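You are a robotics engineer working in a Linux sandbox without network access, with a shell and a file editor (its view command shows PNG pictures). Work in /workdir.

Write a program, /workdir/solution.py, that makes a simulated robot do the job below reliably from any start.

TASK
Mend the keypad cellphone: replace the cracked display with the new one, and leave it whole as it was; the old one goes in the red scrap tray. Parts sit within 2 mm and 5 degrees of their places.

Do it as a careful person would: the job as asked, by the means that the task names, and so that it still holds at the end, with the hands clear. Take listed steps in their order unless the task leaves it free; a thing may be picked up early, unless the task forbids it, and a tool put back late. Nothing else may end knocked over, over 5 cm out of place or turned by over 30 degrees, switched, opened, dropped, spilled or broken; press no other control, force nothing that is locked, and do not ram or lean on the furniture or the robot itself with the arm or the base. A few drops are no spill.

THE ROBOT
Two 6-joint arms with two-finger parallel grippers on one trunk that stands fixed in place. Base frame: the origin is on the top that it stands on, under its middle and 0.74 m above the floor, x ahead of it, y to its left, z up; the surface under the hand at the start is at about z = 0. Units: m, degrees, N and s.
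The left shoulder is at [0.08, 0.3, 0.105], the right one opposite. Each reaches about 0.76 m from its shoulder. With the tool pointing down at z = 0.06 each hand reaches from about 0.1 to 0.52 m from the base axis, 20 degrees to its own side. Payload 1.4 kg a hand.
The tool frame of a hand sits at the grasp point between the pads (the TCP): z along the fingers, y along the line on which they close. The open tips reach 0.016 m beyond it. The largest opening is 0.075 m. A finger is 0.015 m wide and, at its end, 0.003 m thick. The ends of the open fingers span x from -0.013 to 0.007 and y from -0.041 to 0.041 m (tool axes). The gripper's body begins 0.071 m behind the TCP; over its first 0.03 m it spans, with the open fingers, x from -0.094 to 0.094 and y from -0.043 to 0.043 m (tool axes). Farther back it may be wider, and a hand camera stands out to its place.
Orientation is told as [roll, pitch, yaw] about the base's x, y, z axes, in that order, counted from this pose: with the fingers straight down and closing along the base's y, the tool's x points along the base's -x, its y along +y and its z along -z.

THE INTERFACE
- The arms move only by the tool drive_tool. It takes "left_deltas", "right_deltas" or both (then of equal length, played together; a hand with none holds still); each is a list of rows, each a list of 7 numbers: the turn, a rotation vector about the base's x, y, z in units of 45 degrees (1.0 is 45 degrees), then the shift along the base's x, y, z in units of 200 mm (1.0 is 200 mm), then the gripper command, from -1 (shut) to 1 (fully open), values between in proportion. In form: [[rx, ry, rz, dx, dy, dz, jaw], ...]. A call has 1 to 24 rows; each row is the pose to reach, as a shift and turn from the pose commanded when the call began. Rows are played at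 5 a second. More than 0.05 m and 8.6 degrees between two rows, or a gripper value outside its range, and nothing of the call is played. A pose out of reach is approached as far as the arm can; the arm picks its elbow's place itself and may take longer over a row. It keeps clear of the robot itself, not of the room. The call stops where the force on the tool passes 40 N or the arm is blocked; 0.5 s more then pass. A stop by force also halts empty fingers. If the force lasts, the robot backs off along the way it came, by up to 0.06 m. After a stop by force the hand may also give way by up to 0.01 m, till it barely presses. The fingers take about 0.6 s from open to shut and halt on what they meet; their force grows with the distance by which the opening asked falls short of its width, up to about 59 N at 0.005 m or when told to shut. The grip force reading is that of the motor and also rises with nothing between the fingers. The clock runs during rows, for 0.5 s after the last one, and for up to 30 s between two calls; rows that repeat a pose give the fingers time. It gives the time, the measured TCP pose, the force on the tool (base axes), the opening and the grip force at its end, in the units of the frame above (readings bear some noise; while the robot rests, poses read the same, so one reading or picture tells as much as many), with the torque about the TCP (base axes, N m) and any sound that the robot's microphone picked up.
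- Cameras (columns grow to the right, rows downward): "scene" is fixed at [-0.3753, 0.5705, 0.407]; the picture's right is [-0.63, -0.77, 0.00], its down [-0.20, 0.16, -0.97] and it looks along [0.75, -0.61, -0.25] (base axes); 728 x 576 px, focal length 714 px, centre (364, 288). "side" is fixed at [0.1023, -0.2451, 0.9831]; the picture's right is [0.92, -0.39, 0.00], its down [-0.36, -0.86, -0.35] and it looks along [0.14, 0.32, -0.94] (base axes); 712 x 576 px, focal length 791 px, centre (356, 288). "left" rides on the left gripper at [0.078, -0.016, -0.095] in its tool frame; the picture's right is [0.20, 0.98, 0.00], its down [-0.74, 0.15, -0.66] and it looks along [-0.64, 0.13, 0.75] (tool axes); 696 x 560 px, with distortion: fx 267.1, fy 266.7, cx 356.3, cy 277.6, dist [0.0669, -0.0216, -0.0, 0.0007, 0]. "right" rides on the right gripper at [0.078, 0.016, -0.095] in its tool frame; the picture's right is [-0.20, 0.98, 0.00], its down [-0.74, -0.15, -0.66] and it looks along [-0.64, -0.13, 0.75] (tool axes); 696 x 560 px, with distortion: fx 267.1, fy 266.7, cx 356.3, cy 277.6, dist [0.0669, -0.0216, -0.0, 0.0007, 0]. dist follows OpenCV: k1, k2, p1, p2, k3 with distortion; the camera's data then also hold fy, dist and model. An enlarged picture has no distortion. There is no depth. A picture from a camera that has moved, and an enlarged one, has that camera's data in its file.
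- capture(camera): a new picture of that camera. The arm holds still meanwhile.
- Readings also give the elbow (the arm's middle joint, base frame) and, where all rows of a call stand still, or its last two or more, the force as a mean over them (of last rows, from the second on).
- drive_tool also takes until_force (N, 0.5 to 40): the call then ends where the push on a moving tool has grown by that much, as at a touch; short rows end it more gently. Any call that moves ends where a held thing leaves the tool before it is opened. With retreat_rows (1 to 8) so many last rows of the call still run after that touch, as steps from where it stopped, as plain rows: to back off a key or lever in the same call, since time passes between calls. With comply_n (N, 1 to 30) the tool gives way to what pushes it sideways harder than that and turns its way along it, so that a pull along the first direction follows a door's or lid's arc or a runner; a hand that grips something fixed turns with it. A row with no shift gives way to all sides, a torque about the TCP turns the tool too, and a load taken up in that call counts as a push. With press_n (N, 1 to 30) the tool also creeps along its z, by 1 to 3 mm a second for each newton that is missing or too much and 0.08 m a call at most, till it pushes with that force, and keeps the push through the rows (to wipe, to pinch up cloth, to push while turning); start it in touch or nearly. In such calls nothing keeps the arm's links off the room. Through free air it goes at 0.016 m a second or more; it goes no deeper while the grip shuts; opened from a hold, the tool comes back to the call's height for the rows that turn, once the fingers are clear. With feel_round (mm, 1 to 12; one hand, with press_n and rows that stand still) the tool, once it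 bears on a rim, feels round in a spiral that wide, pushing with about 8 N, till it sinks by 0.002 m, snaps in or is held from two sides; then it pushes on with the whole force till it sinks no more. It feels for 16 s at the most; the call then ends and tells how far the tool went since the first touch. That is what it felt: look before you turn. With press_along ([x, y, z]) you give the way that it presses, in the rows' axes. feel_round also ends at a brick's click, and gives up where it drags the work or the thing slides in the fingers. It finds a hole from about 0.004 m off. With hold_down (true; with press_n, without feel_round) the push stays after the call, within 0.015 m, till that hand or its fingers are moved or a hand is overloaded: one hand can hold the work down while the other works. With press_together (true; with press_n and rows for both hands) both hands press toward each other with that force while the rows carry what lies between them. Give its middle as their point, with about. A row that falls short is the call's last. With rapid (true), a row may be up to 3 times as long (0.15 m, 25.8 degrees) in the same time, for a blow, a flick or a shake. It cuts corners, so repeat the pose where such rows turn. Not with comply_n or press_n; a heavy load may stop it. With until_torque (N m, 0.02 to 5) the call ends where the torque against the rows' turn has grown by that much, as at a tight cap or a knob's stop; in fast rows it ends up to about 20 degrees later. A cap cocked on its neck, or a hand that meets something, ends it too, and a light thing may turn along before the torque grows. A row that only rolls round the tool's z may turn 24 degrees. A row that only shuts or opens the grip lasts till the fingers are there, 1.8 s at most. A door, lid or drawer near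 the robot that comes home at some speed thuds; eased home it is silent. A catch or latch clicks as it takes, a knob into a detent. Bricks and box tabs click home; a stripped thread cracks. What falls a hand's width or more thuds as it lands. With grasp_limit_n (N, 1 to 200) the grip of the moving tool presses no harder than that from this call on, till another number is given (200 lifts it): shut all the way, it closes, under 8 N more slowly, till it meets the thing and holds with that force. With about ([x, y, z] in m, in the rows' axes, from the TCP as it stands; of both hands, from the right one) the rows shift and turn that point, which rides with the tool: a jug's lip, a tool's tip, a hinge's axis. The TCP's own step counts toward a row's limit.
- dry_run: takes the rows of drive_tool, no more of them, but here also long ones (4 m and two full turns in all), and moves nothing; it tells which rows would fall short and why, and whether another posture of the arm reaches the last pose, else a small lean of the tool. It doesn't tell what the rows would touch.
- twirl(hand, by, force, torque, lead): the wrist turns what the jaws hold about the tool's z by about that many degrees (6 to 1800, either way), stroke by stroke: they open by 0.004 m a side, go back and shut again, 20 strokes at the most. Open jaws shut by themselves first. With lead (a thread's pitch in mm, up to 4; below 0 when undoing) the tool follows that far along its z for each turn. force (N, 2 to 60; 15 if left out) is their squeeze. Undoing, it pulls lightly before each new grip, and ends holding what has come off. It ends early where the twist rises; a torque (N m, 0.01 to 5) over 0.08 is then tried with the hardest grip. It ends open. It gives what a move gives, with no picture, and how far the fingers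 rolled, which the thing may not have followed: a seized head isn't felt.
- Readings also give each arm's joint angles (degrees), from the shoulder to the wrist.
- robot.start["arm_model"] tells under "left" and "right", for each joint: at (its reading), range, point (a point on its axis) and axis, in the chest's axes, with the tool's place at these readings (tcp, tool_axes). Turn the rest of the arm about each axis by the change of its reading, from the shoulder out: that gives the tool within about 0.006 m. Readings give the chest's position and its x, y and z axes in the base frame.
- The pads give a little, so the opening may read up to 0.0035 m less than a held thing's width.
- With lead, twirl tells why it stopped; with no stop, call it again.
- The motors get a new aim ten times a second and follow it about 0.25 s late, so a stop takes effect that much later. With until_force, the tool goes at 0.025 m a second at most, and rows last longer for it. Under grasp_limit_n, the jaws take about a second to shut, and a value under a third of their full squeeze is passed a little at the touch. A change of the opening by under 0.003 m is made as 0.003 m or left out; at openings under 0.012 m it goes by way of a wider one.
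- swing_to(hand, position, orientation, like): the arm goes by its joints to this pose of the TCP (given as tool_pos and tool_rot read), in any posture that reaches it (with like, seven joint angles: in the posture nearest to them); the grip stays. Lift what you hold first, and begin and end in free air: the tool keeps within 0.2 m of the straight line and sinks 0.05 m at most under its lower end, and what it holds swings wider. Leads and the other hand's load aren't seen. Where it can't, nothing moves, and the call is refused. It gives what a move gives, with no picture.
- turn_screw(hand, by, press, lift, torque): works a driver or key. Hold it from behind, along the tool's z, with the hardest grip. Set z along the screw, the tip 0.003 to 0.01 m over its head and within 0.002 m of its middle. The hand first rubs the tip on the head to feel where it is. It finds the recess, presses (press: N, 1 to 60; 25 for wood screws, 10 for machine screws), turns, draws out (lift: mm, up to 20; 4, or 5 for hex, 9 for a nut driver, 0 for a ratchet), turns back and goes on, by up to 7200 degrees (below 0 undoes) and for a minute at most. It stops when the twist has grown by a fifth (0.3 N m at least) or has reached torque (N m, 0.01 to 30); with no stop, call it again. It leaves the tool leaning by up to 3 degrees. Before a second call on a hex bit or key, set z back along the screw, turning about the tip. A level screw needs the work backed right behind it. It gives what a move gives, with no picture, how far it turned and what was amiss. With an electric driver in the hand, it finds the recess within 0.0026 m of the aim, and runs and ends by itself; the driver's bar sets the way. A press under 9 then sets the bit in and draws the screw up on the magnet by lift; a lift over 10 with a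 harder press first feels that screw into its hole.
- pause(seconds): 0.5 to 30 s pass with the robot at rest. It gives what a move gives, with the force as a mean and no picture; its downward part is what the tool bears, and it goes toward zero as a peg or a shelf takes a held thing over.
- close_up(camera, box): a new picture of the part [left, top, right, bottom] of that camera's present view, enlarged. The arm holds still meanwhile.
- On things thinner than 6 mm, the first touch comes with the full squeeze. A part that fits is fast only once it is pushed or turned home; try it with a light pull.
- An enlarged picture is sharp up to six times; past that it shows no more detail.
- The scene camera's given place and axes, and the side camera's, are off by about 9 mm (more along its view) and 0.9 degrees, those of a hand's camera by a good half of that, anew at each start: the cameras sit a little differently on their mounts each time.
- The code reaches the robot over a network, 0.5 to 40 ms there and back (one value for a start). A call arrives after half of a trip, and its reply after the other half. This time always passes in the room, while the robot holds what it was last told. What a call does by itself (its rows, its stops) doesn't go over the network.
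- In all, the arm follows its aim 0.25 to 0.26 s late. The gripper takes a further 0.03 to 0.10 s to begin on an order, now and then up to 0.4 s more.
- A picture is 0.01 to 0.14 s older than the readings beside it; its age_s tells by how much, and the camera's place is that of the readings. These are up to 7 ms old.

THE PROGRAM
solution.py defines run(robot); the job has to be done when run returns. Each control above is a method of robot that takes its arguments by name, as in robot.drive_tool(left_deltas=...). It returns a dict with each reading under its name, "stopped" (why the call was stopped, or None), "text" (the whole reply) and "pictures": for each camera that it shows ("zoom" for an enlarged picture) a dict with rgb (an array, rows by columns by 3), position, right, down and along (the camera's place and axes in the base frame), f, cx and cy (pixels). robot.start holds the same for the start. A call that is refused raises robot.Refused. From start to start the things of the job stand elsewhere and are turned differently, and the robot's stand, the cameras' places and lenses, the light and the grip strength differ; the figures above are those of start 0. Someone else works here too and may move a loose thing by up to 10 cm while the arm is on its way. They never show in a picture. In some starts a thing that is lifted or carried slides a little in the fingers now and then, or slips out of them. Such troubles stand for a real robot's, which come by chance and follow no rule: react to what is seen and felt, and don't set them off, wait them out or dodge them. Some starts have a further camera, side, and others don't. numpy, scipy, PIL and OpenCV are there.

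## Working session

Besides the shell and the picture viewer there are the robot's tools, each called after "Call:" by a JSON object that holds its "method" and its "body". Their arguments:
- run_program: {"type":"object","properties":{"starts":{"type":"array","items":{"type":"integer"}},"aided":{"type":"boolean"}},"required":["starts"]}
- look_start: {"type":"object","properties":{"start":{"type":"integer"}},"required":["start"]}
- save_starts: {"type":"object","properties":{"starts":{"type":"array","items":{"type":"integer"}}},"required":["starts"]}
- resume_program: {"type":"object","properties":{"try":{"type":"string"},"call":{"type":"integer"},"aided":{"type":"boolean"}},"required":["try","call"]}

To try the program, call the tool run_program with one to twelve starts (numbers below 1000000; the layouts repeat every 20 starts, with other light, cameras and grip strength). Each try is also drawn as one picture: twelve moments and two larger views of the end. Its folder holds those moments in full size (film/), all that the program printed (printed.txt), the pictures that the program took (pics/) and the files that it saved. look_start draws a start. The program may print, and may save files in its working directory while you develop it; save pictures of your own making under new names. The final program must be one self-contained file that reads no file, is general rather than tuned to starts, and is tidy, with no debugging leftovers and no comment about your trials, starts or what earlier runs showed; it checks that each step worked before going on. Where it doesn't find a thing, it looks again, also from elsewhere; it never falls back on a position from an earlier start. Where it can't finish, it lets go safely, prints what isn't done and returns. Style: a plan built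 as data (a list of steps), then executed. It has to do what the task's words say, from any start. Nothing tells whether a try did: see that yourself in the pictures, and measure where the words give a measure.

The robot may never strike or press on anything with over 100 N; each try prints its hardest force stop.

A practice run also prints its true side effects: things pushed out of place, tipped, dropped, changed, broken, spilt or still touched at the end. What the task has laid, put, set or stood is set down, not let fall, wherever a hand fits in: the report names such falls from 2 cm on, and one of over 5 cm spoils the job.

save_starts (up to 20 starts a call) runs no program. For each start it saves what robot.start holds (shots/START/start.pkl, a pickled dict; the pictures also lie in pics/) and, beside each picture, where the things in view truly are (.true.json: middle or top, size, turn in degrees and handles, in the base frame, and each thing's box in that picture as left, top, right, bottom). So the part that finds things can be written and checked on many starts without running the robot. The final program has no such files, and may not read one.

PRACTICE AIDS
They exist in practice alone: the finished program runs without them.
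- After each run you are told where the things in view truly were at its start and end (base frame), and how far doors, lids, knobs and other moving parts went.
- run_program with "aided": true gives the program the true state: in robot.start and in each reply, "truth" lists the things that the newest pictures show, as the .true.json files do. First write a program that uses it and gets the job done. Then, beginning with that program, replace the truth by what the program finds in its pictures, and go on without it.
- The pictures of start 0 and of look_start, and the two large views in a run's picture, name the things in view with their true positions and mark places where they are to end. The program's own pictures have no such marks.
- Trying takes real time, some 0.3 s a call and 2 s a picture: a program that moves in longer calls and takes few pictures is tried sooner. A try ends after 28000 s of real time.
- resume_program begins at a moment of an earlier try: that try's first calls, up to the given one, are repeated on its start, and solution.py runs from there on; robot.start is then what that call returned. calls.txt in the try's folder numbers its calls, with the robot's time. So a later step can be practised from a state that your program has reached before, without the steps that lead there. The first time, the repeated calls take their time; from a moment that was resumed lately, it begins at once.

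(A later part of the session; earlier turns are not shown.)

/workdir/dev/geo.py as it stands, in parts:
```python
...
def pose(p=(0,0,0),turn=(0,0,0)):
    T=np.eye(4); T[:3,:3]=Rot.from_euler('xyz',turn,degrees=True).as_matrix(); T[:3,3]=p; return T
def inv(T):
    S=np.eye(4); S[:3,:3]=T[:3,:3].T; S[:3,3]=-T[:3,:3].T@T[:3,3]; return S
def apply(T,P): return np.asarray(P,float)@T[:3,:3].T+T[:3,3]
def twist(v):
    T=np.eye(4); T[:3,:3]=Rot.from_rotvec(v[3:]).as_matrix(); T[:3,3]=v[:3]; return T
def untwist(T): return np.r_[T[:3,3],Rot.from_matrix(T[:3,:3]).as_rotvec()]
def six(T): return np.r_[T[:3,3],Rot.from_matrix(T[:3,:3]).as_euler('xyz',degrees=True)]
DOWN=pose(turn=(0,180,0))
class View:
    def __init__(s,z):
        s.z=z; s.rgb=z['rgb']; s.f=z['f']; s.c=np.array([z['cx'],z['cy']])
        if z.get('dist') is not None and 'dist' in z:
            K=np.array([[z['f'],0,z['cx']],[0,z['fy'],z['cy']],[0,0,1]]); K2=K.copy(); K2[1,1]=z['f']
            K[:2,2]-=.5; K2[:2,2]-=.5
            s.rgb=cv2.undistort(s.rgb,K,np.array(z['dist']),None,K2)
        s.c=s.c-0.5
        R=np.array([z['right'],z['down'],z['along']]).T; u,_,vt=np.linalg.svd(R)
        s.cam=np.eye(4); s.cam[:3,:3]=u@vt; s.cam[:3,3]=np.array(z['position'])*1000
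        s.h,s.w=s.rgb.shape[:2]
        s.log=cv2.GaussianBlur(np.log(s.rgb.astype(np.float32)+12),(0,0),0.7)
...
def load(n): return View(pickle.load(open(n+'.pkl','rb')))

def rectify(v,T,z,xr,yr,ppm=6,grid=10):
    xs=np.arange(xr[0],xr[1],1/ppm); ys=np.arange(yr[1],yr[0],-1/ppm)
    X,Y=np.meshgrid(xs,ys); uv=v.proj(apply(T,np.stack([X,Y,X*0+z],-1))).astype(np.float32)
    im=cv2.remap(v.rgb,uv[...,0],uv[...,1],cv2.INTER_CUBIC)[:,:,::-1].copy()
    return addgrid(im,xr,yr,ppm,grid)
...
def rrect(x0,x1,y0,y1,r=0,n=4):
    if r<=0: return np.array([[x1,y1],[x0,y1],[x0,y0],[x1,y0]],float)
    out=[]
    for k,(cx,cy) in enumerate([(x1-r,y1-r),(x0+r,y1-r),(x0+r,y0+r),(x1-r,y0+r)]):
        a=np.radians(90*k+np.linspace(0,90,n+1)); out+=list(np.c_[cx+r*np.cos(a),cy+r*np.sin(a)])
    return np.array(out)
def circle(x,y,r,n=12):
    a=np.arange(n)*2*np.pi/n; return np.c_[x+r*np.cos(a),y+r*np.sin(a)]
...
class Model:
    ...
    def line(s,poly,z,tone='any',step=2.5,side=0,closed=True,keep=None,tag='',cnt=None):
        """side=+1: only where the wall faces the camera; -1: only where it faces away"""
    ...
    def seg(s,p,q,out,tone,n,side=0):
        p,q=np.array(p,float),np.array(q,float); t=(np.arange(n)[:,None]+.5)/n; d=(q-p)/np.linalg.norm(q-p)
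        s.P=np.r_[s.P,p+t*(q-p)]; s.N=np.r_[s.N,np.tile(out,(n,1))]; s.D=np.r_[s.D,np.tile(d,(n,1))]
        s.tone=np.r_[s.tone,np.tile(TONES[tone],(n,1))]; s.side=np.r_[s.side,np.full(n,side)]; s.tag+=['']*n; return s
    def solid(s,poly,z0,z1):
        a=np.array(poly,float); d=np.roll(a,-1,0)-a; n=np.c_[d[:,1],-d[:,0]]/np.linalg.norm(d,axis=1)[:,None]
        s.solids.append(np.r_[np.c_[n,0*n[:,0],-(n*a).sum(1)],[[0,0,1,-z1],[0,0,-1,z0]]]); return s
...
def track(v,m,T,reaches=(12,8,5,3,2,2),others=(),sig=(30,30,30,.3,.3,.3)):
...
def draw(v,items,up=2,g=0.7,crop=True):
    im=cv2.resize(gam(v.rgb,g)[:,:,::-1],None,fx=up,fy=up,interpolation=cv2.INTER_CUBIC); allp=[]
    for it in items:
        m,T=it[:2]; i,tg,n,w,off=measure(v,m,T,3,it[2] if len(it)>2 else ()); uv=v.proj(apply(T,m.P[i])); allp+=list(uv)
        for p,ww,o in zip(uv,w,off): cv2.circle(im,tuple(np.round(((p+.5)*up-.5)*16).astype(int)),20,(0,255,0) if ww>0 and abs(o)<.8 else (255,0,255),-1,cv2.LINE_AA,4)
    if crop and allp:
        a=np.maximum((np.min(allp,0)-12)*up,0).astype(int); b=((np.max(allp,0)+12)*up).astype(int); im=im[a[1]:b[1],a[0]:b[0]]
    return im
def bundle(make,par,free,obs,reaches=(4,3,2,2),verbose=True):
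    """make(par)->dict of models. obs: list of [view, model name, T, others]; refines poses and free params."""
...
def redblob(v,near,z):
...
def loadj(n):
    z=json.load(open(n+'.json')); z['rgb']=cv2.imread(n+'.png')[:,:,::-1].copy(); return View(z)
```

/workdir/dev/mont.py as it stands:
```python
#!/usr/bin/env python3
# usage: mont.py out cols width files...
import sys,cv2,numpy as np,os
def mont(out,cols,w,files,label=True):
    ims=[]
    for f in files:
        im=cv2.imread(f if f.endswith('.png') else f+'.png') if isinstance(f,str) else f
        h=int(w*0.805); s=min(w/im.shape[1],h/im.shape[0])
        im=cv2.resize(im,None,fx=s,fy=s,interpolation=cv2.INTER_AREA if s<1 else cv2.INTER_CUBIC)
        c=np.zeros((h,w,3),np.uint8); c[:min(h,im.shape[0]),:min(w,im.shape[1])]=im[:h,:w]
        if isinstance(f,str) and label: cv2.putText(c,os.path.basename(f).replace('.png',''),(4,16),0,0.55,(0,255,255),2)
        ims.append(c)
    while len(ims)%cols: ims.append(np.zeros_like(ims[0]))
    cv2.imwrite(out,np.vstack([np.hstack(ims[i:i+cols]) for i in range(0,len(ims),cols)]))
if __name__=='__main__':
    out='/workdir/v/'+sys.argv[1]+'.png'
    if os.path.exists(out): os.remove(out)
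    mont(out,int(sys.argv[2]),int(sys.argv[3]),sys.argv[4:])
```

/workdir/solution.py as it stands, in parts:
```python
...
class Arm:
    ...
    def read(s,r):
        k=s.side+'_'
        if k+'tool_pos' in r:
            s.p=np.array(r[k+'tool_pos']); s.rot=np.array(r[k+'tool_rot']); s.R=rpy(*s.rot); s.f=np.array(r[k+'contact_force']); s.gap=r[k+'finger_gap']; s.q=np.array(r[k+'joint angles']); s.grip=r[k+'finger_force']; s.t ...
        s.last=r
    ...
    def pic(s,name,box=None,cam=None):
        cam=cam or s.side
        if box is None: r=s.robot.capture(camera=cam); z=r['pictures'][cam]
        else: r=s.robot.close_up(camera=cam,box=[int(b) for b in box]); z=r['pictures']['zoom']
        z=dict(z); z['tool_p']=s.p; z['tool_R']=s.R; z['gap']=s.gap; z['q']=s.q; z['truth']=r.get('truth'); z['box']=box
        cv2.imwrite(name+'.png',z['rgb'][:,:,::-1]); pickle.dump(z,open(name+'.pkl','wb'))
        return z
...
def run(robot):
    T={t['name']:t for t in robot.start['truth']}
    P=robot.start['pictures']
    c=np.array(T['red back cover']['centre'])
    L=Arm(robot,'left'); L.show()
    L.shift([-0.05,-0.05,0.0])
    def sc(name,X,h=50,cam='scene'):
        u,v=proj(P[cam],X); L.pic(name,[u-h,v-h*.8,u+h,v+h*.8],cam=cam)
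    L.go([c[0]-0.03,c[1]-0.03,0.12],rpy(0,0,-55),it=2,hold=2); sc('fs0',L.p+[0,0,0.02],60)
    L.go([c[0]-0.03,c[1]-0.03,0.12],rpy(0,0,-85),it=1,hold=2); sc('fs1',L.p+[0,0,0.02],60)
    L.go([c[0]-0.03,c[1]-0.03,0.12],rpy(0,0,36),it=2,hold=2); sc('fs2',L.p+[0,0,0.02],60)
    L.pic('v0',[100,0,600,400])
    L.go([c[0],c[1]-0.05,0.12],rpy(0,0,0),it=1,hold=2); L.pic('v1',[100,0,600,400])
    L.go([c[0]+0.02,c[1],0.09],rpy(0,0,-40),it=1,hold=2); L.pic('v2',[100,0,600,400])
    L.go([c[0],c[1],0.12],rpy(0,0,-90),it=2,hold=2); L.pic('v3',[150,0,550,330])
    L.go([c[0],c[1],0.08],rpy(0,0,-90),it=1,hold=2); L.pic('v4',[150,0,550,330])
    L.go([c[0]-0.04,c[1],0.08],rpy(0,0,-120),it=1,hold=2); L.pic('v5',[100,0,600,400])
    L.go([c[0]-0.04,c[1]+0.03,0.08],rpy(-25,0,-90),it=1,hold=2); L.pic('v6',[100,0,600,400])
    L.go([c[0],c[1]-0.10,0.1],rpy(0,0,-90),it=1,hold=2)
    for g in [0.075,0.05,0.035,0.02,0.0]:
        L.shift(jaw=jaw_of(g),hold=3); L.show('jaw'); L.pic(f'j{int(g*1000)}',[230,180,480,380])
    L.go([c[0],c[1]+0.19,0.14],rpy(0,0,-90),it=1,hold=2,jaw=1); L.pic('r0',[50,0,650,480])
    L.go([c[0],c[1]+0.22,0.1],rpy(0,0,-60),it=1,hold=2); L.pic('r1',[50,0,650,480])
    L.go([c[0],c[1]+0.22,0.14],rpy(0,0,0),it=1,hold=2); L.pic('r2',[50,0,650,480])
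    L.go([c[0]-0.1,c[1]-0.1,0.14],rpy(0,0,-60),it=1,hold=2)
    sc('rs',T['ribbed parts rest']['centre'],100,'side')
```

```bash
cd /workdir; cat > dev/models.py <<'EOF'
from scipy.spatial import ConvexHull
def hull(V): return np.unique(ConvexHull(np.array(V,float)).equations.round(6),axis=0)
def fingers(gap):
    m=Model(); g=gap/2
    for s in (1,-1):
        m.seg((6.5,s*(g+2.91),14),(6.5,s*(g+6.85),-8),(0,s,0),'dark',14)
        m.seg((6.5,s*(g+8.5),-14),(6.5,s*(g+15),-29.5),(0,s,0),'dark',10)
        m.seg((5,s*g,15.3),(-4,s*g,15.3),(0,-s,0),'dark',8,side=1)
        m.seg((-5.94,s*g,14),(-23.5,s*(g+.3),-6),(0,-s,0),'dark',12,side=1)
        m.seg((6,s*(g+1.1),16),(6,s*(g+2.0),16),(0,0,1),'dark',4)
    return m
def finger_solids(gap):
    g=gap/2; out=[]
    for s in (1,-1):
        ring=lambda z,x,t:[(a,s*(g+b),z) for a in (6.5,x) for b in (0,t)]
        out+=[hull(ring(16,-5,2.7)+ring(-11,-29,7.4)),hull(ring(-11,-29,7.4)+ring(-50,-80,24))]
    return out+[hull([(x,y,z) for x in (10,-90) for y in (-65,65) for z in (-50,-110)])]
def cover_model():
    o=rrect(-56.5,56.5,-24,24,9.5)
    m=Model().line(o,31.5,'red',side=1).line(o,37.9,'red',side=-1).solid(o,31.5,37.9)
    return m.line(circle(44.1,8.1,4.8),38.7,'blue')
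def holder_model():
    m=Model().line(rrect(-94.2,94.2,-43.9,43.9),5.7,'any',side=-1,step=4)
    for sx in (1,-1):
        for sy in (1,-1): m.line(circle(sx*86.85,sy*36.4,4.0,8),7,'any')
    for j,keep in ((rrect(-70,-56,-13,13),(0,1,2)),(rrect(56,70,-13,13),(0,2,3))):
        m.line(j,23.5,'blue',keep=keep,side=-1,step=1.5).line(j,6.3,'blue',keep=keep,side=1,step=1.5).solid(j,6.3,23.5)
    return m.solid(rrect(74,100,-11,11),6,21).solid(rrect(-50,50,-18,18),6,22).solid(rrect(-56,56,-23.5,23.5,9),22,25)
EOF
cat > dev/arm.py <<'EOF'
def jaw_of(g): return float(np.clip(g/75*2-1,-1,1))
class Hand:
    def __init__(s,robot,side,mount=None):
        s.robot=robot; s.side=side; s.jaw=1.0; s.read(robot.start); s.mount=mount; s.k=0
        p=robot.start.get('pictures',{}).get(side)
        s.f0,s.c0=267.,np.array([352.,278.])
        if p is not None:
            s.f0,s.c0=p['f'],np.array([p['cx'],p['cy']])
            if mount is None: s.mount=inv(s.T)@View(p).cam
    def read(s,r):
        k=s.side+'_'
        if k+'tool_pos' in r:
            s.T=pose(np.array(r[k+'tool_pos'])*1000,r[k+'tool_rot'])@DOWN; s.f=np.array(r[k+'contact_force']); s.gap=r[k+'finger_gap']*1000; s.q=np.array(r[k+'joint angles']); s.grip=r[k+'finger_force']; s.tq=np.array(r[k+'torque']); s.t=r['t']
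        s.last=r
    def show(s,tag=''):
        extra=[l for l in s.last['text'].split('\n') if not l.startswith(('left','right','t:','chest'))]
        print(f"{tag} t={s.t} T={six(s.T@inv(DOWN))} f={s.f} tq={s.tq} gap={s.gap:.1f} grip={s.grip} {extra or ''}")
    def rows(s,rows,**kw):
        r=s.robot.drive_tool(**{s.side+'_deltas':[[float(x) for x in row] for row in rows]},**kw); s.read(r); return r
    def shift(s,d=(0,0,0),w=(0,0,0),gap=None,step=30,hold=1,n=None,**kw):
        if gap is not None: s.jaw=jaw_of(gap)
        d=np.array(d,float); w=np.array(w,float)
        n=n or max(1,int(np.ceil(max(np.linalg.norm(d)/step,np.degrees(np.linalg.norm(w))/5.4))))
        if n+hold>24:
            s.shift(d/2,w/2,step=step,hold=0,**kw); return s.shift(d/2,w/2,step=step,hold=hold,**kw)
        u=np.r_[np.arange(1,n+1)/n,np.ones(hold)]
        if n>2 and not kw: u=u*u*(3-2*u)
        return s.rows([[*(w*a/np.radians(45)),*(d*a/200),s.jaw] for a in u],**kw)
    def err(s,G): return G[:3,3]-s.T[:3,3],Rot.from_matrix(G[:3,:3]@s.T[:3,:3].T).as_rotvec()
    def go(s,G,it=1,tol=0.5,rtol=0.4,**kw):
        for i in range(it):
            d,w=s.err(G)
            if i and np.linalg.norm(d)<tol and np.degrees(np.linalg.norm(w))<rtol: break
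            big=np.linalg.norm(d)>6
            s.shift(d,w,**{'hold':2 if big else 1,**kw})
        d,w=s.err(G); print(f'   go {i+1} it: err',d,np.degrees(w))
    def look(s,P=None,name=None,box=None,margin=12):
        if box is None:
            Q=apply(inv(s.T@s.mount),P); uv=Q[:,:2]/Q[:,2:]; r2=(uv**2).sum(1)[:,None]; uv=uv*(1+.05*np.minimum(r2,1.5))*s.f0+s.c0
            a=np.clip(uv.min(0)-margin,0,[690,554]); b=np.clip(uv.max(0)+margin,6,[696,560]); box=[*a,*b]
        r=s.robot.close_up(camera=s.side,box=[int(b) for b in box]); z=dict(r['pictures']['zoom'])
        z.update(T=s.T.copy(),mount=s.mount.copy(),gap=s.gap,q=s.q,truth=r.get('truth'),box=box)
        s.k+=1; name=name or f'p{s.k:02d}'; pickle.dump(z,open(name+'.pkl','wb')); cv2.imwrite(name+'.png',z['rgb'][:,:,::-1])
        v=View(z); v.cam=s.T@s.mount; return v
    def calibrate(s):
        v=s.look(box=[215,165,495,390],name='cal_'+s.side)
        T,q=track(v,fingers(s.gap),s.T,(45,30,20,12,8,5,3,2),sig=(6,6,6,.007,.007,.007))
        s.mount=inv(T)@v.cam; print('calibrated',six(inv(s.T)@T),q['frac'],repr(untwist(s.mount).round(5).tolist()))
    def occl(s): return [(s.T,finger_solids(s.gap),0.8)]
def box3(x0,x1,y0,y1,z0,z1): return np.array([(x,y,z) for x in (x0,x1) for y in (y0,y1) for z in (z0,z1)],float)
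def static_look(robot,cams,cam,X,h,name):
    p=cams[cam]; d=np.array(X)/1000-p['position']; z=d@p['along']; u,v=p['cx']+p['f']*(d@p['right'])/z, p['cy']+p['f']*(d@p['down'])/z
    h=h/1000/z*p['f']; r=robot.close_up(camera=cam,box=[int(u-h),int(v-.8*h),int(u+h),int(v+.8*h)]); z=dict(r['pictures']['zoom']); z['truth']=r.get('truth')
    pickle.dump(z,open(name+'.pkl','wb')); cv2.imwrite(name+'.png',z['rgb'][:,:,::-1]); return r
CAMS6={'scene':dict(position=np.array([-0.445,-0.4371,0.4334]),right=np.array([0.5294,-0.8483,0]),down=np.array([-0.2211,-0.138,-0.9654]),along=np.array([0.819,0.5111,-0.2606]),f=757.4,cx=364-6,cy=288+1),
 'side':dict(position=np.array([0.3719,-0.0341,1.059]),right=np.array([0.277,0.9609,0]),down=np.array([0.9527,-0.2747,-0.1296]),along=np.array([-0.1246,0.0359,-0.9916]),f=633.4,cx=356-5,cy=288+2)}
def truths(r,names=None):
    for t in r.get('truth') or []:
        if t['name'] not in ('leaflet','scrap','ribbed parts rest','red scrap tray','spare part rest'): print('   truth',{k:v for k,v in t.items() if k!='box'})
EOF
cat >> dev/geo.py <<'EOF'
def loadh(n):
    v=load(n); v.T=v.z['T']; v.cam=v.T@v.z['mount']; v.occ=[(v.T,finger_solids(v.z['gap']),0.8)]; return v
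EOF
cat > dev/mk.sh <<'EOF'
#!/bin/sh
cd /workdir; cat dev/geo.py dev/models.py dev/arm.py - > solution.py
EOF
chmod +x dev/mk.sh; dev/mk.sh <<'EOF'
def run(robot):
    L=Hand(robot,'left'); L.shift([-50,-50,0])
    H=pose((355,160,0),(0,0,-90))
    L.go(H@pose((30,0,110))@DOWN); L.calibrate()
    M=cover_model()+holder_model()
    v=L.look(apply(H,box3(-100,100,-50,50,0,40)),margin=30)
    H=redblob(v,H[:2,3],37); H,q=track(v,cover_model(),H,(25,16,12,8,5,3),L.occl()); H,q=track(v,M,H,(6,4,3,2,2),L.occl()); print(six(H),q)
    for z in (75,62,56):
        L.go(H@pose((0,0,z))@DOWN,it=4,gap=64)
        v=L.look(apply(H,box3(-95,95,-45,45,0,40))); H,q=track(v,M,H,(12,8,6,4,3,2,2),L.occl()); print(six(H),q['frac'],'tool in phone',six(inv(H)@L.T@inv(DOWN)))
    L.go(H@pose((0,0,48.8))@DOWN,it=5)
    v=L.look(apply(H,box3(-95,95,-45,45,0,40))); H,q=track(v,M,H,(12,8,6,4,3,2,2),L.occl()); print(six(H),q['frac'],'tool in phone',six(inv(H)@L.T@inv(DOWN)))
    L.show(); L.shift(gap=0,hold=3); L.show('shut')
    v=L.look(apply(H,box3(-95,95,-45,45,0,40))); H,q=track(v,M,H,(12,8,6,4,3,2,2),L.occl()); print(six(H),q['frac'],'tool in phone',six(inv(H)@L.T@inv(DOWN)))
    static_look(robot,CAMS6,'scene',(355,160,30),85,'s0')
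    for i in range(12):
        L.shift(H[:3,2]*2,hold=0); L.show('up')
    static_look(robot,CAMS6,'scene',(355,160,30),85,'s1')
    L.shift([0,0,30]); L.show()
    v=L.look(apply(H,box3(-95,95,-45,45,0,90)))
    truths(static_look(robot,CAMS6,'scene',(355,160,30),85,'s2'))
EOF
```

```text
(no output)
```

Call:
{"method": "run_program", "body": {"starts": [6], "aided": true}}

```text
start 6: the program ran to its end; ended at 35 s after 44 calls; force stops 0; side effects: kp cover is still touched; picture: runs/005_start6/film.png
truly, at the start (base frame, m): new display middle [0.227, 0.094, 0.014], turned -116.0 degrees; grey chassis middle [0.355, 0.16, 0.031], turned -90.0 degrees; red back cover middle [0.355, 0.16, 0.035], turned -90.0 degrees; scrap top [0.415, -0.07, 0.004], turned -90.0 degrees; ribbed parts rest middle [0.35, 0.385, 0.006], turned -90.0 degrees; red scrap tray middle [0.415, -0.07, 0.013], turned -90.0 degrees; leaflet middle [0.625, 0.124, 0.133], turned -104.0 degrees; spare part rest middle [0.227, 0.094, 0.006], turned -116.0 degrees
truly, at the end (base frame, m): new display middle [0.227, 0.094, 0.014], turned -116.0 degrees; white battery middle [0.355, 0.157, 0.034], turned -90.0 degrees; grey chassis middle [0.355, 0.16, 0.031], turned -90.0 degrees; red back cover middle [0.354, 0.161, 0.087], turned -90.0 degrees; scrap top [0.415, -0.07, 0.004], turned -90.0 degrees; spare part rest middle [0.227, 0.094, 0.006], turned -116.0 degrees; ribbed parts rest middle [0.35, 0.385, 0.006], turned -90.0 degrees; red scrap tray middle [0.415, -0.07, 0.013], turned -90.0 degrees; leaflet middle [0.625, 0.124, 0.133], turned -104.0 degrees
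 -90.78] 0.7293233082706767 tool in phone [ 1.2   1.19 49.64  0.25 -0.16 -0.11]
 t=23.1 T=[353.7 147.9  50.5   2.8  -3.2 -90.9] f=[ 1.3 -0.5 -0.2] tq=[-0.04 -0.01 -0.01] gap=64.1 grip=0.0 
shut t=24.8 T=[352.3 147.5  50.3   2.5  -3.1 -90.9] f=[-1.7  1.4  0.2] tq=[-0.06 -0.01 -0.01] gap=47.2 grip=51.2 
[354.69 146.06   0.86   2.6   -2.93 -90.82] 0.7534246575342466 tool in phone [ 1.12 -0.16 49.5  -0.11 -0.18 -0.07]
up t=25.7 T=[352.4 147.8  50.6   2.4  -3.1 -90.9] f=[-6.5  3.9 -4.5] tq=[-0.2  -0.47 -0.02] gap=47.2 grip=51.1 
up t=26.4 T=[352.3 147.5  53.    2.5  -3.  -90.9] f=[-0.4 -0.2 -1.4] tq=[-0.04 -0.03 -0.01] gap=47.2 grip=50.8 ['heard: pop']
up t=27.1 T=[352.4 148.5  54.    2.4  -2.9 -90.8] f=[ 0.   0.5 -2.6] tq=[-0.04 -0.02 -0.02] gap=47.2 grip=50.9 
up t=27.8 T=[352.2 148.1  55.9   2.4  -2.9 -90.9] f=[ 0.1  1.  -3. ] tq=[-0.05 -0.02  0.03] gap=47.2 grip=50.5 
up t=28.6 T=[352.  148.   57.6   2.4  -2.9 -90.9] f=[ 0.7 -0.3 -3. ] tq=[-0.04 -0.01  0.  ] gap=47.2 grip=50.5 
up t=29.3 T=[352.1 148.4  59.9   2.4  -2.9 -90.9] f=[ 0.9 -0.6 -1.8] tq=[-0.03  0.05  0.01] gap=47.2 grip=50.8 
up t=30.0 T=[352.  148.   62.1   2.4  -2.9 -90.9] f=[ 0.3 -0.2 -1.5] tq=[-0.06  0.04 -0.01] gap=47.2 grip=51.3 
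up t=30.7 T=[352.  148.   63.4   2.4  -2.9 -90.9] f=[ 0.3  0.6 -1.6] tq=[-0.07  0.02 -0.01] gap=47.2 grip=50.5 
up t=31.4 T=[352.2 147.9  66.5   2.5  -3.  -90.9] f=[ 0.1  0.3 -1.2] tq=[-0.03  0.    0.03] gap=47.2 grip=51.4 
up t=32.2 T=[351.5 148.6  67.9   2.3  -2.9 -90.9] f=[ 0.3 -0.3 -1.9] tq=[-0.03  0.    0.  ] gap=47.2 grip=51.0 
up t=32.9 T=[351.3 148.8  69.3   2.3  -2.9 -90.9] f=[ 0.7  0.2 -2.2] tq=[-0.08  0.    0.  ] gap=47.2 grip=50.9 
up t=33.6 T=[351.2 148.6  71.7   2.4  -2.9 -90.9] f=[ 0.4 -0.5 -2. ] tq=[-0.05  0.01  0.  ] gap=47.2 grip=51.0 
 t=34.6 T=[352.1 148.7 103.1   2.6  -3.  -90.9] f=[-1.  -0.1 -1.7] tq=[-0.08 -0.01 -0.04] gap=47.2 grip=51.2 
   truth {'name': 'new display', 'centre': [0.227, 0.094, 0.014], 'size': [0.044, 0.035, 0.004], 'yaw': -116.0, 'tilt': 0, 'foot_top_z': [0.012, 0.016]}
   truth {'name': 'white battery', 'centre': [0.355, 0.157, 0.034], 'size': [0.053, 0.034, 0.006], 'yaw': -90.0, 'tilt': 0, 'foot_top_z': [0.031, 0.037]}
   truth {'name': 'grey chassis', 'centre': [0.355, 0.16, 0.031], 'size': [0.112, 0.047, 0.012], 'yaw': -90.0, 'tilt': 0, 'foot_top_z': [0.025, 0.037]}
   truth {'name': 'red back cover', 'centre': [0.354, 0.161, 0.087], 'size': [0.113, 0.048, 0.007], 'yaw': -90.0, 'tilt': 0, 'foot_top_z': [0.083, 0.091]}
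```

```bash
cd /workdir/runs/005_start6; head -14 printed.txt | cut -c1-250; tail -3 calls.txt; ../../dev/mont.py a 3 640 s0 s2 p07
```

```text
   go 1 it: err [-1.5  0.7  0.2] [ 1.    0.01 -1.4 ]
calibrated [ 1.28 -0.52 -1.64  0.25 -0.47  0.37] 0.967391304347826 [75.72026, -17.1337, -94.62426, -0.59997, -0.47569, 1.30223]
[356.23 143.11  -1.13   2.25  -3.38 -91.03] {'n': 308, 'frac': np.float64(0.9025974025974026), 'rms': np.float64(0.3364739791361515), 'sd': array([0.02, 0.02, 0.07, 0.05, 0.05, 0.02])}
   go 4 it: err [-0.33  0.67 -0.02] [ 0.02 -0.05  0.37]
[356.02 144.47   1.02   2.57  -3.22 -90.79] 0.8571428571428571 tool in phone [ 1.69  0.91 72.73 -0.4  -0.21 -0.6 ]
   go 4 it: err [0.69 0.29 0.26] [-0.01  0.13 -0.  ]
[354.96 145.06   0.98   2.63  -3.01 -91.01] 0.740072202166065 tool in phone [ 0.64  0.42 61.72  0.08 -0.18  0.22]
   go 4 it: err [0.25 0.14 0.14] [-0.01 -0.03 -0.11]
[354.89 145.31   1.     2.69  -3.09 -90.89] 0.75 tool in phone [ 0.46 -0.11 55.82 -0.09  0.09 -0.01]
   go 5 it: err [-1.06  0.07 -0.82] [0.12 0.11 0.  ]
[354.69 146.45   0.86   2.55  -3.05 -90.78] 0.7293233082706767 tool in phone [ 1.2   1.19 49.64  0.25 -0.16 -0.11]
 t=23.1 T=[353.7 147.9  50.5   2.8  -3.2 -90.9] f=[ 1.3 -0.5 -0.2] tq=[-0.04 -0.01 -0.01] gap=64.1 grip=0.0 
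shut t=24.8 T=[352.3 147.5  50.3   2.5  -3.1 -90.9] f=[-1.7  1.4  0.2] tq=[-0.06 -0.01 -0.01] gap=47.2 grip=51.2 
[354.69 146.06   0.86   2.6   -2.93 -90.82] 0.7534246575342466 tool in phone [ 1.12 -0.16 49.5  -0.11 -0.18 -0.07]
42 34.6 s drive_tool
43 34.6 s close_up
44 34.6 s close_up
```

View /workdir/v/a.png

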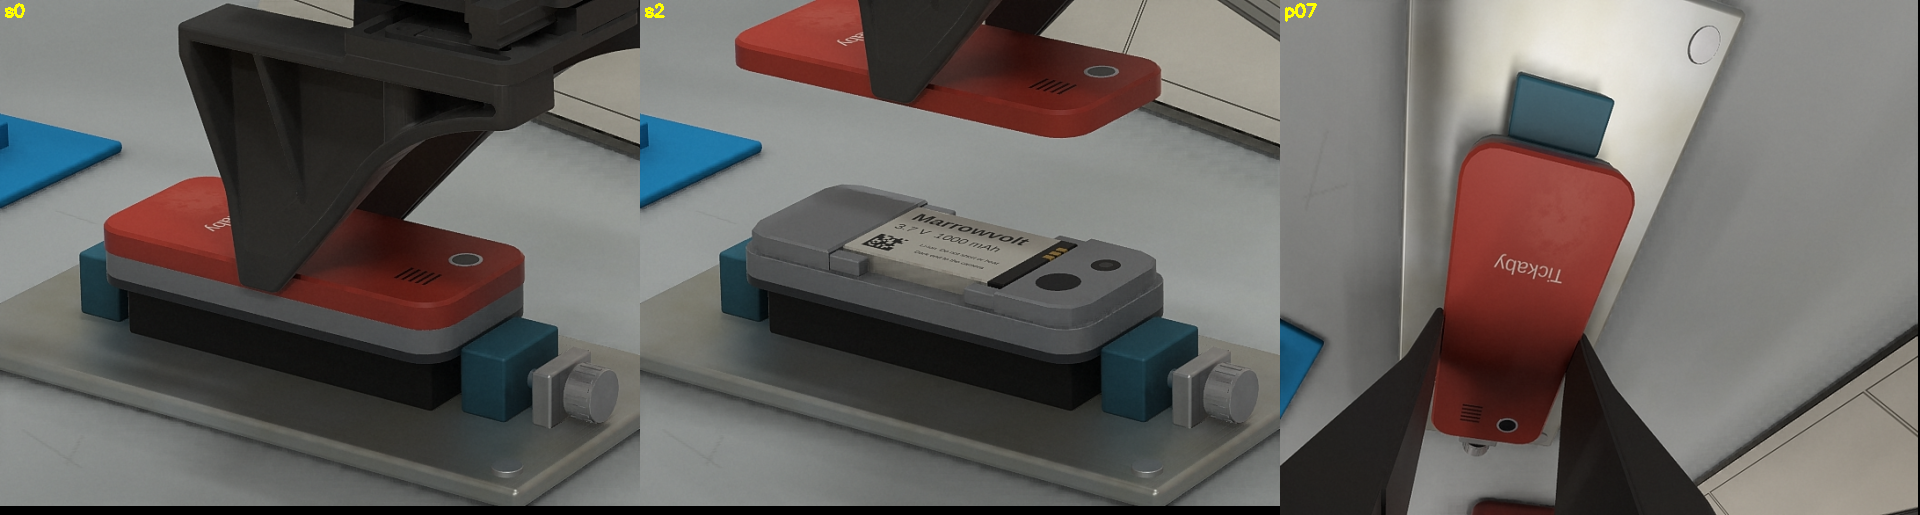

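```bash
cd /workdir; cat > dev/env.py <<'EOF'
import sys; sys.path.insert(0,'/workdir/dev')
exec(open('/workdir/dev/geo.py').read()); exec(open('/workdir/dev/models.py').read())
from mont import mont
MOUNT6=twist(np.array([75.72026, -17.1337, -94.62426, -0.59997, -0.47569, 1.30223]))
def load_old(n):
    v=load(n); T=np.eye(4); T[:3,:3]=v.z['tool_R']; T[:3,3]=v.z['tool_p']*1000; v.T=T; v.cam=T@MOUNT6; v.occ=[(T,finger_solids(v.z['gap']*1000),0.8)]; return v
def box3(x0,x1,y0,y1,z0,z1): return np.array([(x,y,z) for x in (x0,x1) for y in (y0,y1) for z in (z0,z1)],float)
EOF
cat > dev/t4.py <<'EOF'
exec(open('/workdir/dev/env.py').read())
def rest(p,ribs=True):
    o=rrect(-75,75,-p['W'],p['W']); m=Model().line(o,p['z'],'blue',side=-1,step=5).line(o,p['zb'],'blue',side=1,step=5)
    if ribs:
      for x in (-1.5,-.5,.5,1.5):
        for y in (-1,0,1):
            r=rrect(x*p['dx']-p['a'],x*p['dx']+p['a'],y*p['dy']-p['b'],y*p['dy']+p['b']); m.line(r,p['zt'],'light',step=6,tag=f'{x}{y}').solid(r,3,p['zt'])
    return m
par=dict(W=110,z=3,zb=0,dx=30,dy=75,a=2.5,b=12,zt=12); obs=[]
for n in ['r0','r1','r2','rs']:
    v=load_old('runs/004_start6/'+n) if n!='rs' else load('runs/004_start6/rs'); occ=getattr(v,'occ',()) 
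    T=pose((355,372,0),(1,-3,-91)) if n!='rs' else pose((352,376,0),(0,0,-89.4))
    T,q=track(v,rest(par,False),T,(50,40,30,20,12,8,5,3,2),occ,sig=(20,20,10,.05,.05,.05) if n!='rs' else (20,20,5,.01,.01,.02)); print(six(T),q['frac']); obs.append([v,'r',T,occ])
par=bundle(lambda p:{'r':rest(p)},par,['W','z','dx','dy','a','b','zt'],obs,(8,6,5,4,3,2,2))
for o in obs: print(six(o[2]))
m=rest(par); ims=[draw(obs[k][0],[(m,obs[k][2],obs[k][3])]) for k in (0,1)]
v=loadj('runs/002_start6/pics/010_zoom')
def disp(): return Model().line(rrect(-22,22,-17.5,17.5),4,'red')
T,q=track(v,disp(),pose((229,84,12),(0,0,-116)),(60,40,30,20,12,8,5,3,2),sig=(10,10,3,.005,.005,.1)); print(six(T),q['frac'])
ims.append(rectify(v,T,4,(-45,45),(-38,38),9,5))
mont('v/a.png',3,660,ims)
EOF
python3 dev/t4.py
```

```text
[360.42 384.66   1.07   3.78  -0.51 -90.72] 1.0
[358.33 388.48   0.2    4.     0.08 -90.54] 1.0
[359.45 391.35  -1.58   4.06   0.34 -90.56] 1.0
[350.94 375.53  -0.91   0.11  -0.97 -89.39] 1.0
W=110.06±0.04 z=1.04±0.26 dx=30.07±0.02 dy=75.14±0.05 a=2.80±0.01 b=12.76±0.03 zt=9.84±0.16 | med 0.05363786325691885
[360.19 384.59   2.92   3.89  -0.47 -90.68]
[358.14 388.46   2.04   4.07   0.04 -90.51]
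[359.38 391.33   0.3    4.01   0.39 -90.53]
[350.91 375.38   0.51   0.16  -0.29 -89.41]
[ 232.23   80.83   22.36   -0.      0.06 -115.81] 0.71875
```

View /workdir/v/a.png

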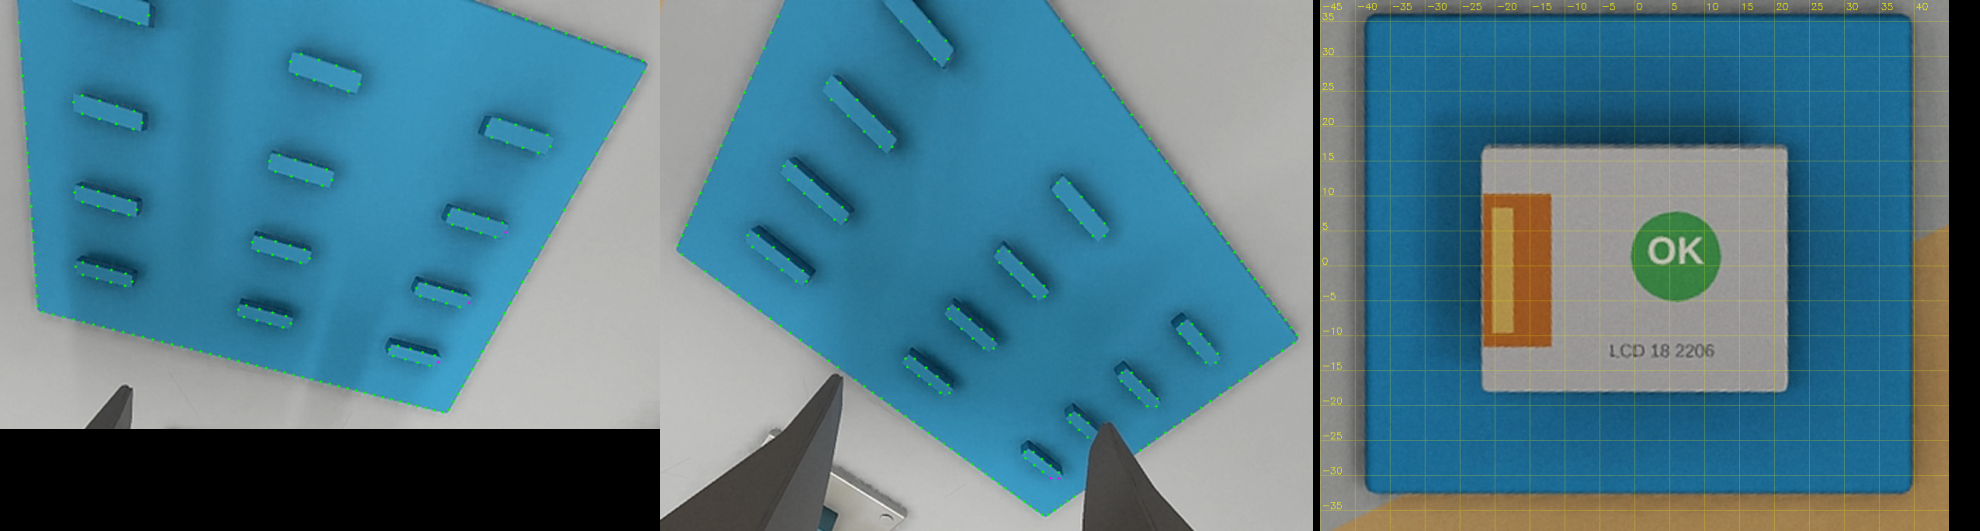

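```bash
cd /workdir; cat >> dev/models.py <<'EOF'
def rest_model(ribs=True):
    o=rrect(-75,75,-110,110); m=Model().line(o,3,'blue',side=-1,step=5).line(o,1.5,'blue',side=1,step=5)
    for x in (-45,-15,15,45) if ribs else ():
        for y in (-75,0,75): m.line(rrect(x-2.8,x+2.8,y-12.8,y+12.8),12,'light',step=6).solid(rrect(x-2.8,x+2.8,y-12.8,y+12.8),3,12)
    return m
MOUNT6=twist(np.array([75.72026, -17.1337, -94.62426, -0.59997, -0.47569, 1.30223]))
EOF
cat >> dev/arm.py <<'EOF'
def inspect(robot,L,pre,H=pose((355,145,0),(2.5,-3.2,-91)),zc=30):
    P=apply(H,box3(-72,72,-28,28,10,40))
    for k,(p,r) in enumerate([((30,0,85),(0,0,0)),((0,0,70),(0,0,0)),((-20,0,75),(0,-22,0)),((0,35,80),(0,0,90)),((0,-10,72),(-20,0,70)),((-25,20,80),(0,0,150)),((10,20,80),(0,0,-35))]):
        L.go(H@pose(p,r)@DOWN,gap=75,hold=3); L.look(P,name=f'{pre}{k}',margin=14)
    L.go(H@pose((-130,-30,130),(0,0,0))@DOWN)
    static_look(robot,CAMS6,'side',(355,160,30),80,pre+'side'); truths(static_look(robot,CAMS6,'scene',(355,160,30),80,pre+'scene'))
def park(L,y,ztouch,held):
    """ztouch: TCP height over the table at which the part bears on the ribs"""
    R=pose((359,387,0),(3.9,0,-90.6))
    L.shift([0,0,max(0,95-L.T[2,3])]); 
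    for z in (70,25,6):
        L.go(R@pose((0,y,ztouch+z))@DOWN,it=2)
        if z>6:
            v=L.look(apply(R,box3(-75,75,-110,110,0,12))); R,q=track(v,rest_model(),R,(12,8,5,3,2,2),L.occl()+[(L.T@held[0],held[1],1)],sig=(10,10,10,.03,.03,.03)); print(six(R),q['frac'])
    L.show()
    for i in range(8):
        L.shift(-R[:3,2]*1.0,hold=0); L.show(f'down z={(inv(R)@L.T)[2,3]:.1f}')
        if (inv(R)@L.T)[2,3]<ztouch: break
    L.shift(gap=L.gap+14,hold=2); L.show('open'); L.shift(R[:3,2]*40); v=L.look(apply(R,box3(-75,75,y-50,y+50,0,12))); L.shift([0,0,40])
EOF
dev/mk.sh <<'EOF'
def run(robot):
    print(list(robot.start))
    L=Hand(robot,'left',MOUNT6); L.jaw=-1; L.shift(hold=0)
    park(L,75,49.5-37.6+12,(inv(pose((1.1,-.2,49.5))@DOWN),cover_model().solids))
    inspect(robot,L,'b')
EOF
```

```text
(no output)
```

Call:
{"method": "resume_program", "body": {"try": "runs/005_start6", "call": 42, "aided": true}}

```text
start 6: the program ran to its end; ended at 77 s after 41 calls; force stops 0; side effects: none; picture: runs/006_start6/film.png
truly, at the start (base frame, m): new display middle [0.227, 0.094, 0.014], turned -116.0 degrees; grey chassis middle [0.355, 0.16, 0.031], turned -90.0 degrees; red back cover middle [0.355, 0.16, 0.035], turned -90.0 degrees; scrap top [0.415, -0.07, 0.004], turned -90.0 degrees; ribbed parts rest middle [0.35, 0.385, 0.006], turned -90.0 degrees; red scrap tray middle [0.415, -0.07, 0.013], turned -90.0 degrees; leaflet middle [0.625, 0.124, 0.133], turned -104.0 degrees; spare part rest middle [0.227, 0.094, 0.006], turned -116.0 degrees
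truly, at the end (base frame, m): new display middle [0.227, 0.094, 0.014], turned -116.0 degrees; white battery middle [0.355, 0.157, 0.034], turned -90.0 degrees; grey chassis middle [0.355, 0.16, 0.031], turned -90.0 degrees; red back cover middle [0.428, 0.388, 0.01], turned -90.0 degrees; scrap top [0.415, -0.07, 0.004], turned -90.0 degrees; spare part rest middle [0.227, 0.094, 0.006], turned -116.0 degrees; ribbed parts rest middle [0.35, 0.385, 0.006], turned -90.0 degrees; leaflet middle [0.625, 0.124, 0.133], turned -104.0 degrees; red scrap tray middle [0.415, -0.07, 0.013], turned -90.0 degrees
.22] [ 0.   0.4 -0.1]
[358.78 388.08  -2.3    3.87  -0.03 -90.97] 0.9941520467836257
   go 2 it: err [0.9  0.1  1.15] [-0.04 -0.37  0.13]
[355.52 388.96  -2.56   4.04  -0.19 -90.85] 0.9774436090225563
   go 2 it: err [-0.78 -0.01 -0.05] [-0.19  0.26  0.15]
 t=44.4 T=[429.  388.   32.6   4.3   0.  -91. ] f=[-3.6  0.1 -1.1] tq=[-0.02  0.02  0.01] gap=47.2 grip=50.9 
down z=29.7 t=45.1 T=[429.1 387.7  32.4   4.2   0.  -91.1] f=[-4.7 -0.8 -0.7] tq=[0.   0.01 0.02] gap=47.2 grip=51.0 
down z=29.4 t=45.8 T=[428.8 388.1  32.1   4.2   0.  -91. ] f=[-0.3 -0.6  0.9] tq=[-0.01  0.08  0.03] gap=47.2 grip=51.2 
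down z=29.2 t=46.5 T=[429.  388.1  31.9   4.2   0.  -91. ] f=[-0.5 -0.4  1. ] tq=[ 0.    0.05 -0.01] gap=47.2 grip=51.2 
down z=28.0 t=47.3 T=[428.7 388.7  30.7   4.2   0.  -91. ] f=[-0.2 -0.3  2.5] tq=[0.   0.06 0.06] gap=47.2 grip=50.6 
down z=27.8 t=48.0 T=[428.9 388.3  30.5   4.3   0.  -91. ] f=[ 0.7 -1.1  1.7] tq=[-0.03  0.05 -0.02] gap=47.2 grip=50.9 
down z=26.5 t=48.7 T=[429.5 388.2  29.2   4.3   0.1 -91.1] f=[-0.9 -0.1  1.6] tq=[0.04 0.06 0.02] gap=47.2 grip=50.8 
down z=25.2 t=49.4 T=[428.9 387.6  27.9   4.2   0.  -91.1] f=[-0.8  0.2  1.3] tq=[-0.02  0.02  0.02] gap=47.2 grip=50.7 
down z=24.2 t=50.2 T=[429.3 387.7  26.9   4.2   0.  -91.1] f=[-0.3  0.7  2. ] tq=[0.02 0.06 0.02] gap=47.2 grip=51.3 
open t=51.5 T=[429.4 388.1  26.8   4.2   0.  -91. ] f=[-2.7 -1.   0.8] tq=[ 0.03  0.03 -0.01] gap=60.8 grip=0.1 
   go 1 it: err [ 1.15 -1.34 -1.04] [-0.   -0.1   0.71]
   go 1 it: err [ 0.02 -0.44  1.42] [-0.4  -0.3  -0.78]
   go 1 it: err [0.95 1.2  0.7 ] [ 0.02  0.04 -0.05]
   go 1 it: err [-0.75  2.2  -2.18] [0.02 0.9  1.14]
   go 1 it: err [ 0.34 -1.48  2.28] [-1.22 -0.55 -0.81]
   go 1 it: err [-0.4   1.28 -1.33] [0.83 0.82 0.99]
   go 1 it: err [ -0.21 -29.26   1.33] [ -5.31   7.67 131.58]
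   go 1 it: err [-51.15 108.48  40.31] [ -7.06   9.79 165.37]
   truth {'name': 'new display', 'centre': [0.227, 0.094, 0.014], 'size': [0.044, 0.035, 0.004], 'yaw': -116.0, 'tilt': 0, 'foot_top_z': [0.012, 0.016]}
   truth {'name': 'white battery', 'centre': [0.355, 0.157, 0.034], 'size': [0.053, 0.034, 0.006], 'yaw': -90.0, 'tilt': 0, 'foot_top_z': [0.031, 0.037]}
   truth {'name': 'grey chassis', 'centre': [0.355, 0.16, 0.031], 'size': [0.112, 0.047, 0.012], 'yaw': -90.0, 'tilt': 0, 'foot_top_z': [0.025, 0.037]}
   truth {'name': 'red back cover', 'centre': [0.428, 0.388, 0.01], 'size': [0.113, 0.048, 0.007], 'yaw': -90.0, 'tilt': 0, 'foot_top_z': [0.006, 0.013]}
```

```bash
cd /workdir/runs/006_start6; cat calls.txt | awk '{printf "%s:%s:%s ",$1,$2,substr($4,1,2)}'; ../../dev/mont.py a 3 660 b0 b2 b3 b4 bside bscene
```

```text
1:1.4:dr 2:5.8:dr 3:5.8:cl 4:5.9:cl 5:7.3:dr 6:8.3:dr 7:9.2:dr 8:10.1:dr 9:10.1:cl 10:11.5:dr 11:12.4:dr 12:13.3:dr 13:14.2:dr 14:14.2:cl 15:15.4:dr 16:16.4:dr 17:17.3:dr 18:18.2:dr 19:18.2:cl 20:19.4:dr 21:20.4:dr 22:21.3:dr 23:22.2:dr 24:23.1:dr 25:23.2:cl 26:24.8:dr 27:24.8:cl 28:24.9:cl 29:25.7:dr 30:26.4:dr 31:27.1:dr 32:27.8:dr 33:28.6:dr 34:29.3:dr 35:30.0:dr 36:30.7:dr 37:31.4:dr 38:32.2:dr 39:32.9:dr 40:33.6:dr 41:33.6:cl 42:34.6:dr 43:35.3:dr 44:36.2:dr 45:38.9:dr 46:39.9:dr 47:39.9:cl 48:41.3:dr 49:42.2:dr 50:42.2:cl 51:43.5:dr 52:44.4:dr 53:45.1:dr 54:45.8:dr 55:46.5:dr 56:47.3:dr 57:48.0:dr 58:48.7:dr 59:49.4:dr 60:50.2:dr 61:51.5:dr 62:52.6:dr 63:52.6:cl 64:53.8:dr 65:56.9:dr 66:56.9:cl 67:58.5:dr 68:58.5:cl 69:60.7:dr 70:60.7:cl 71:65.4:dr 72:65.5:cl 73:67.8:dr 74:67.8:cl 75:72.0:dr 76:72.0:cl 77:74.4:dr 78:75.3:dr 79:75.3:cl 80:76.3:dr 81:77.2:dr 82:77.2:cl 83:77.3:cl 
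```

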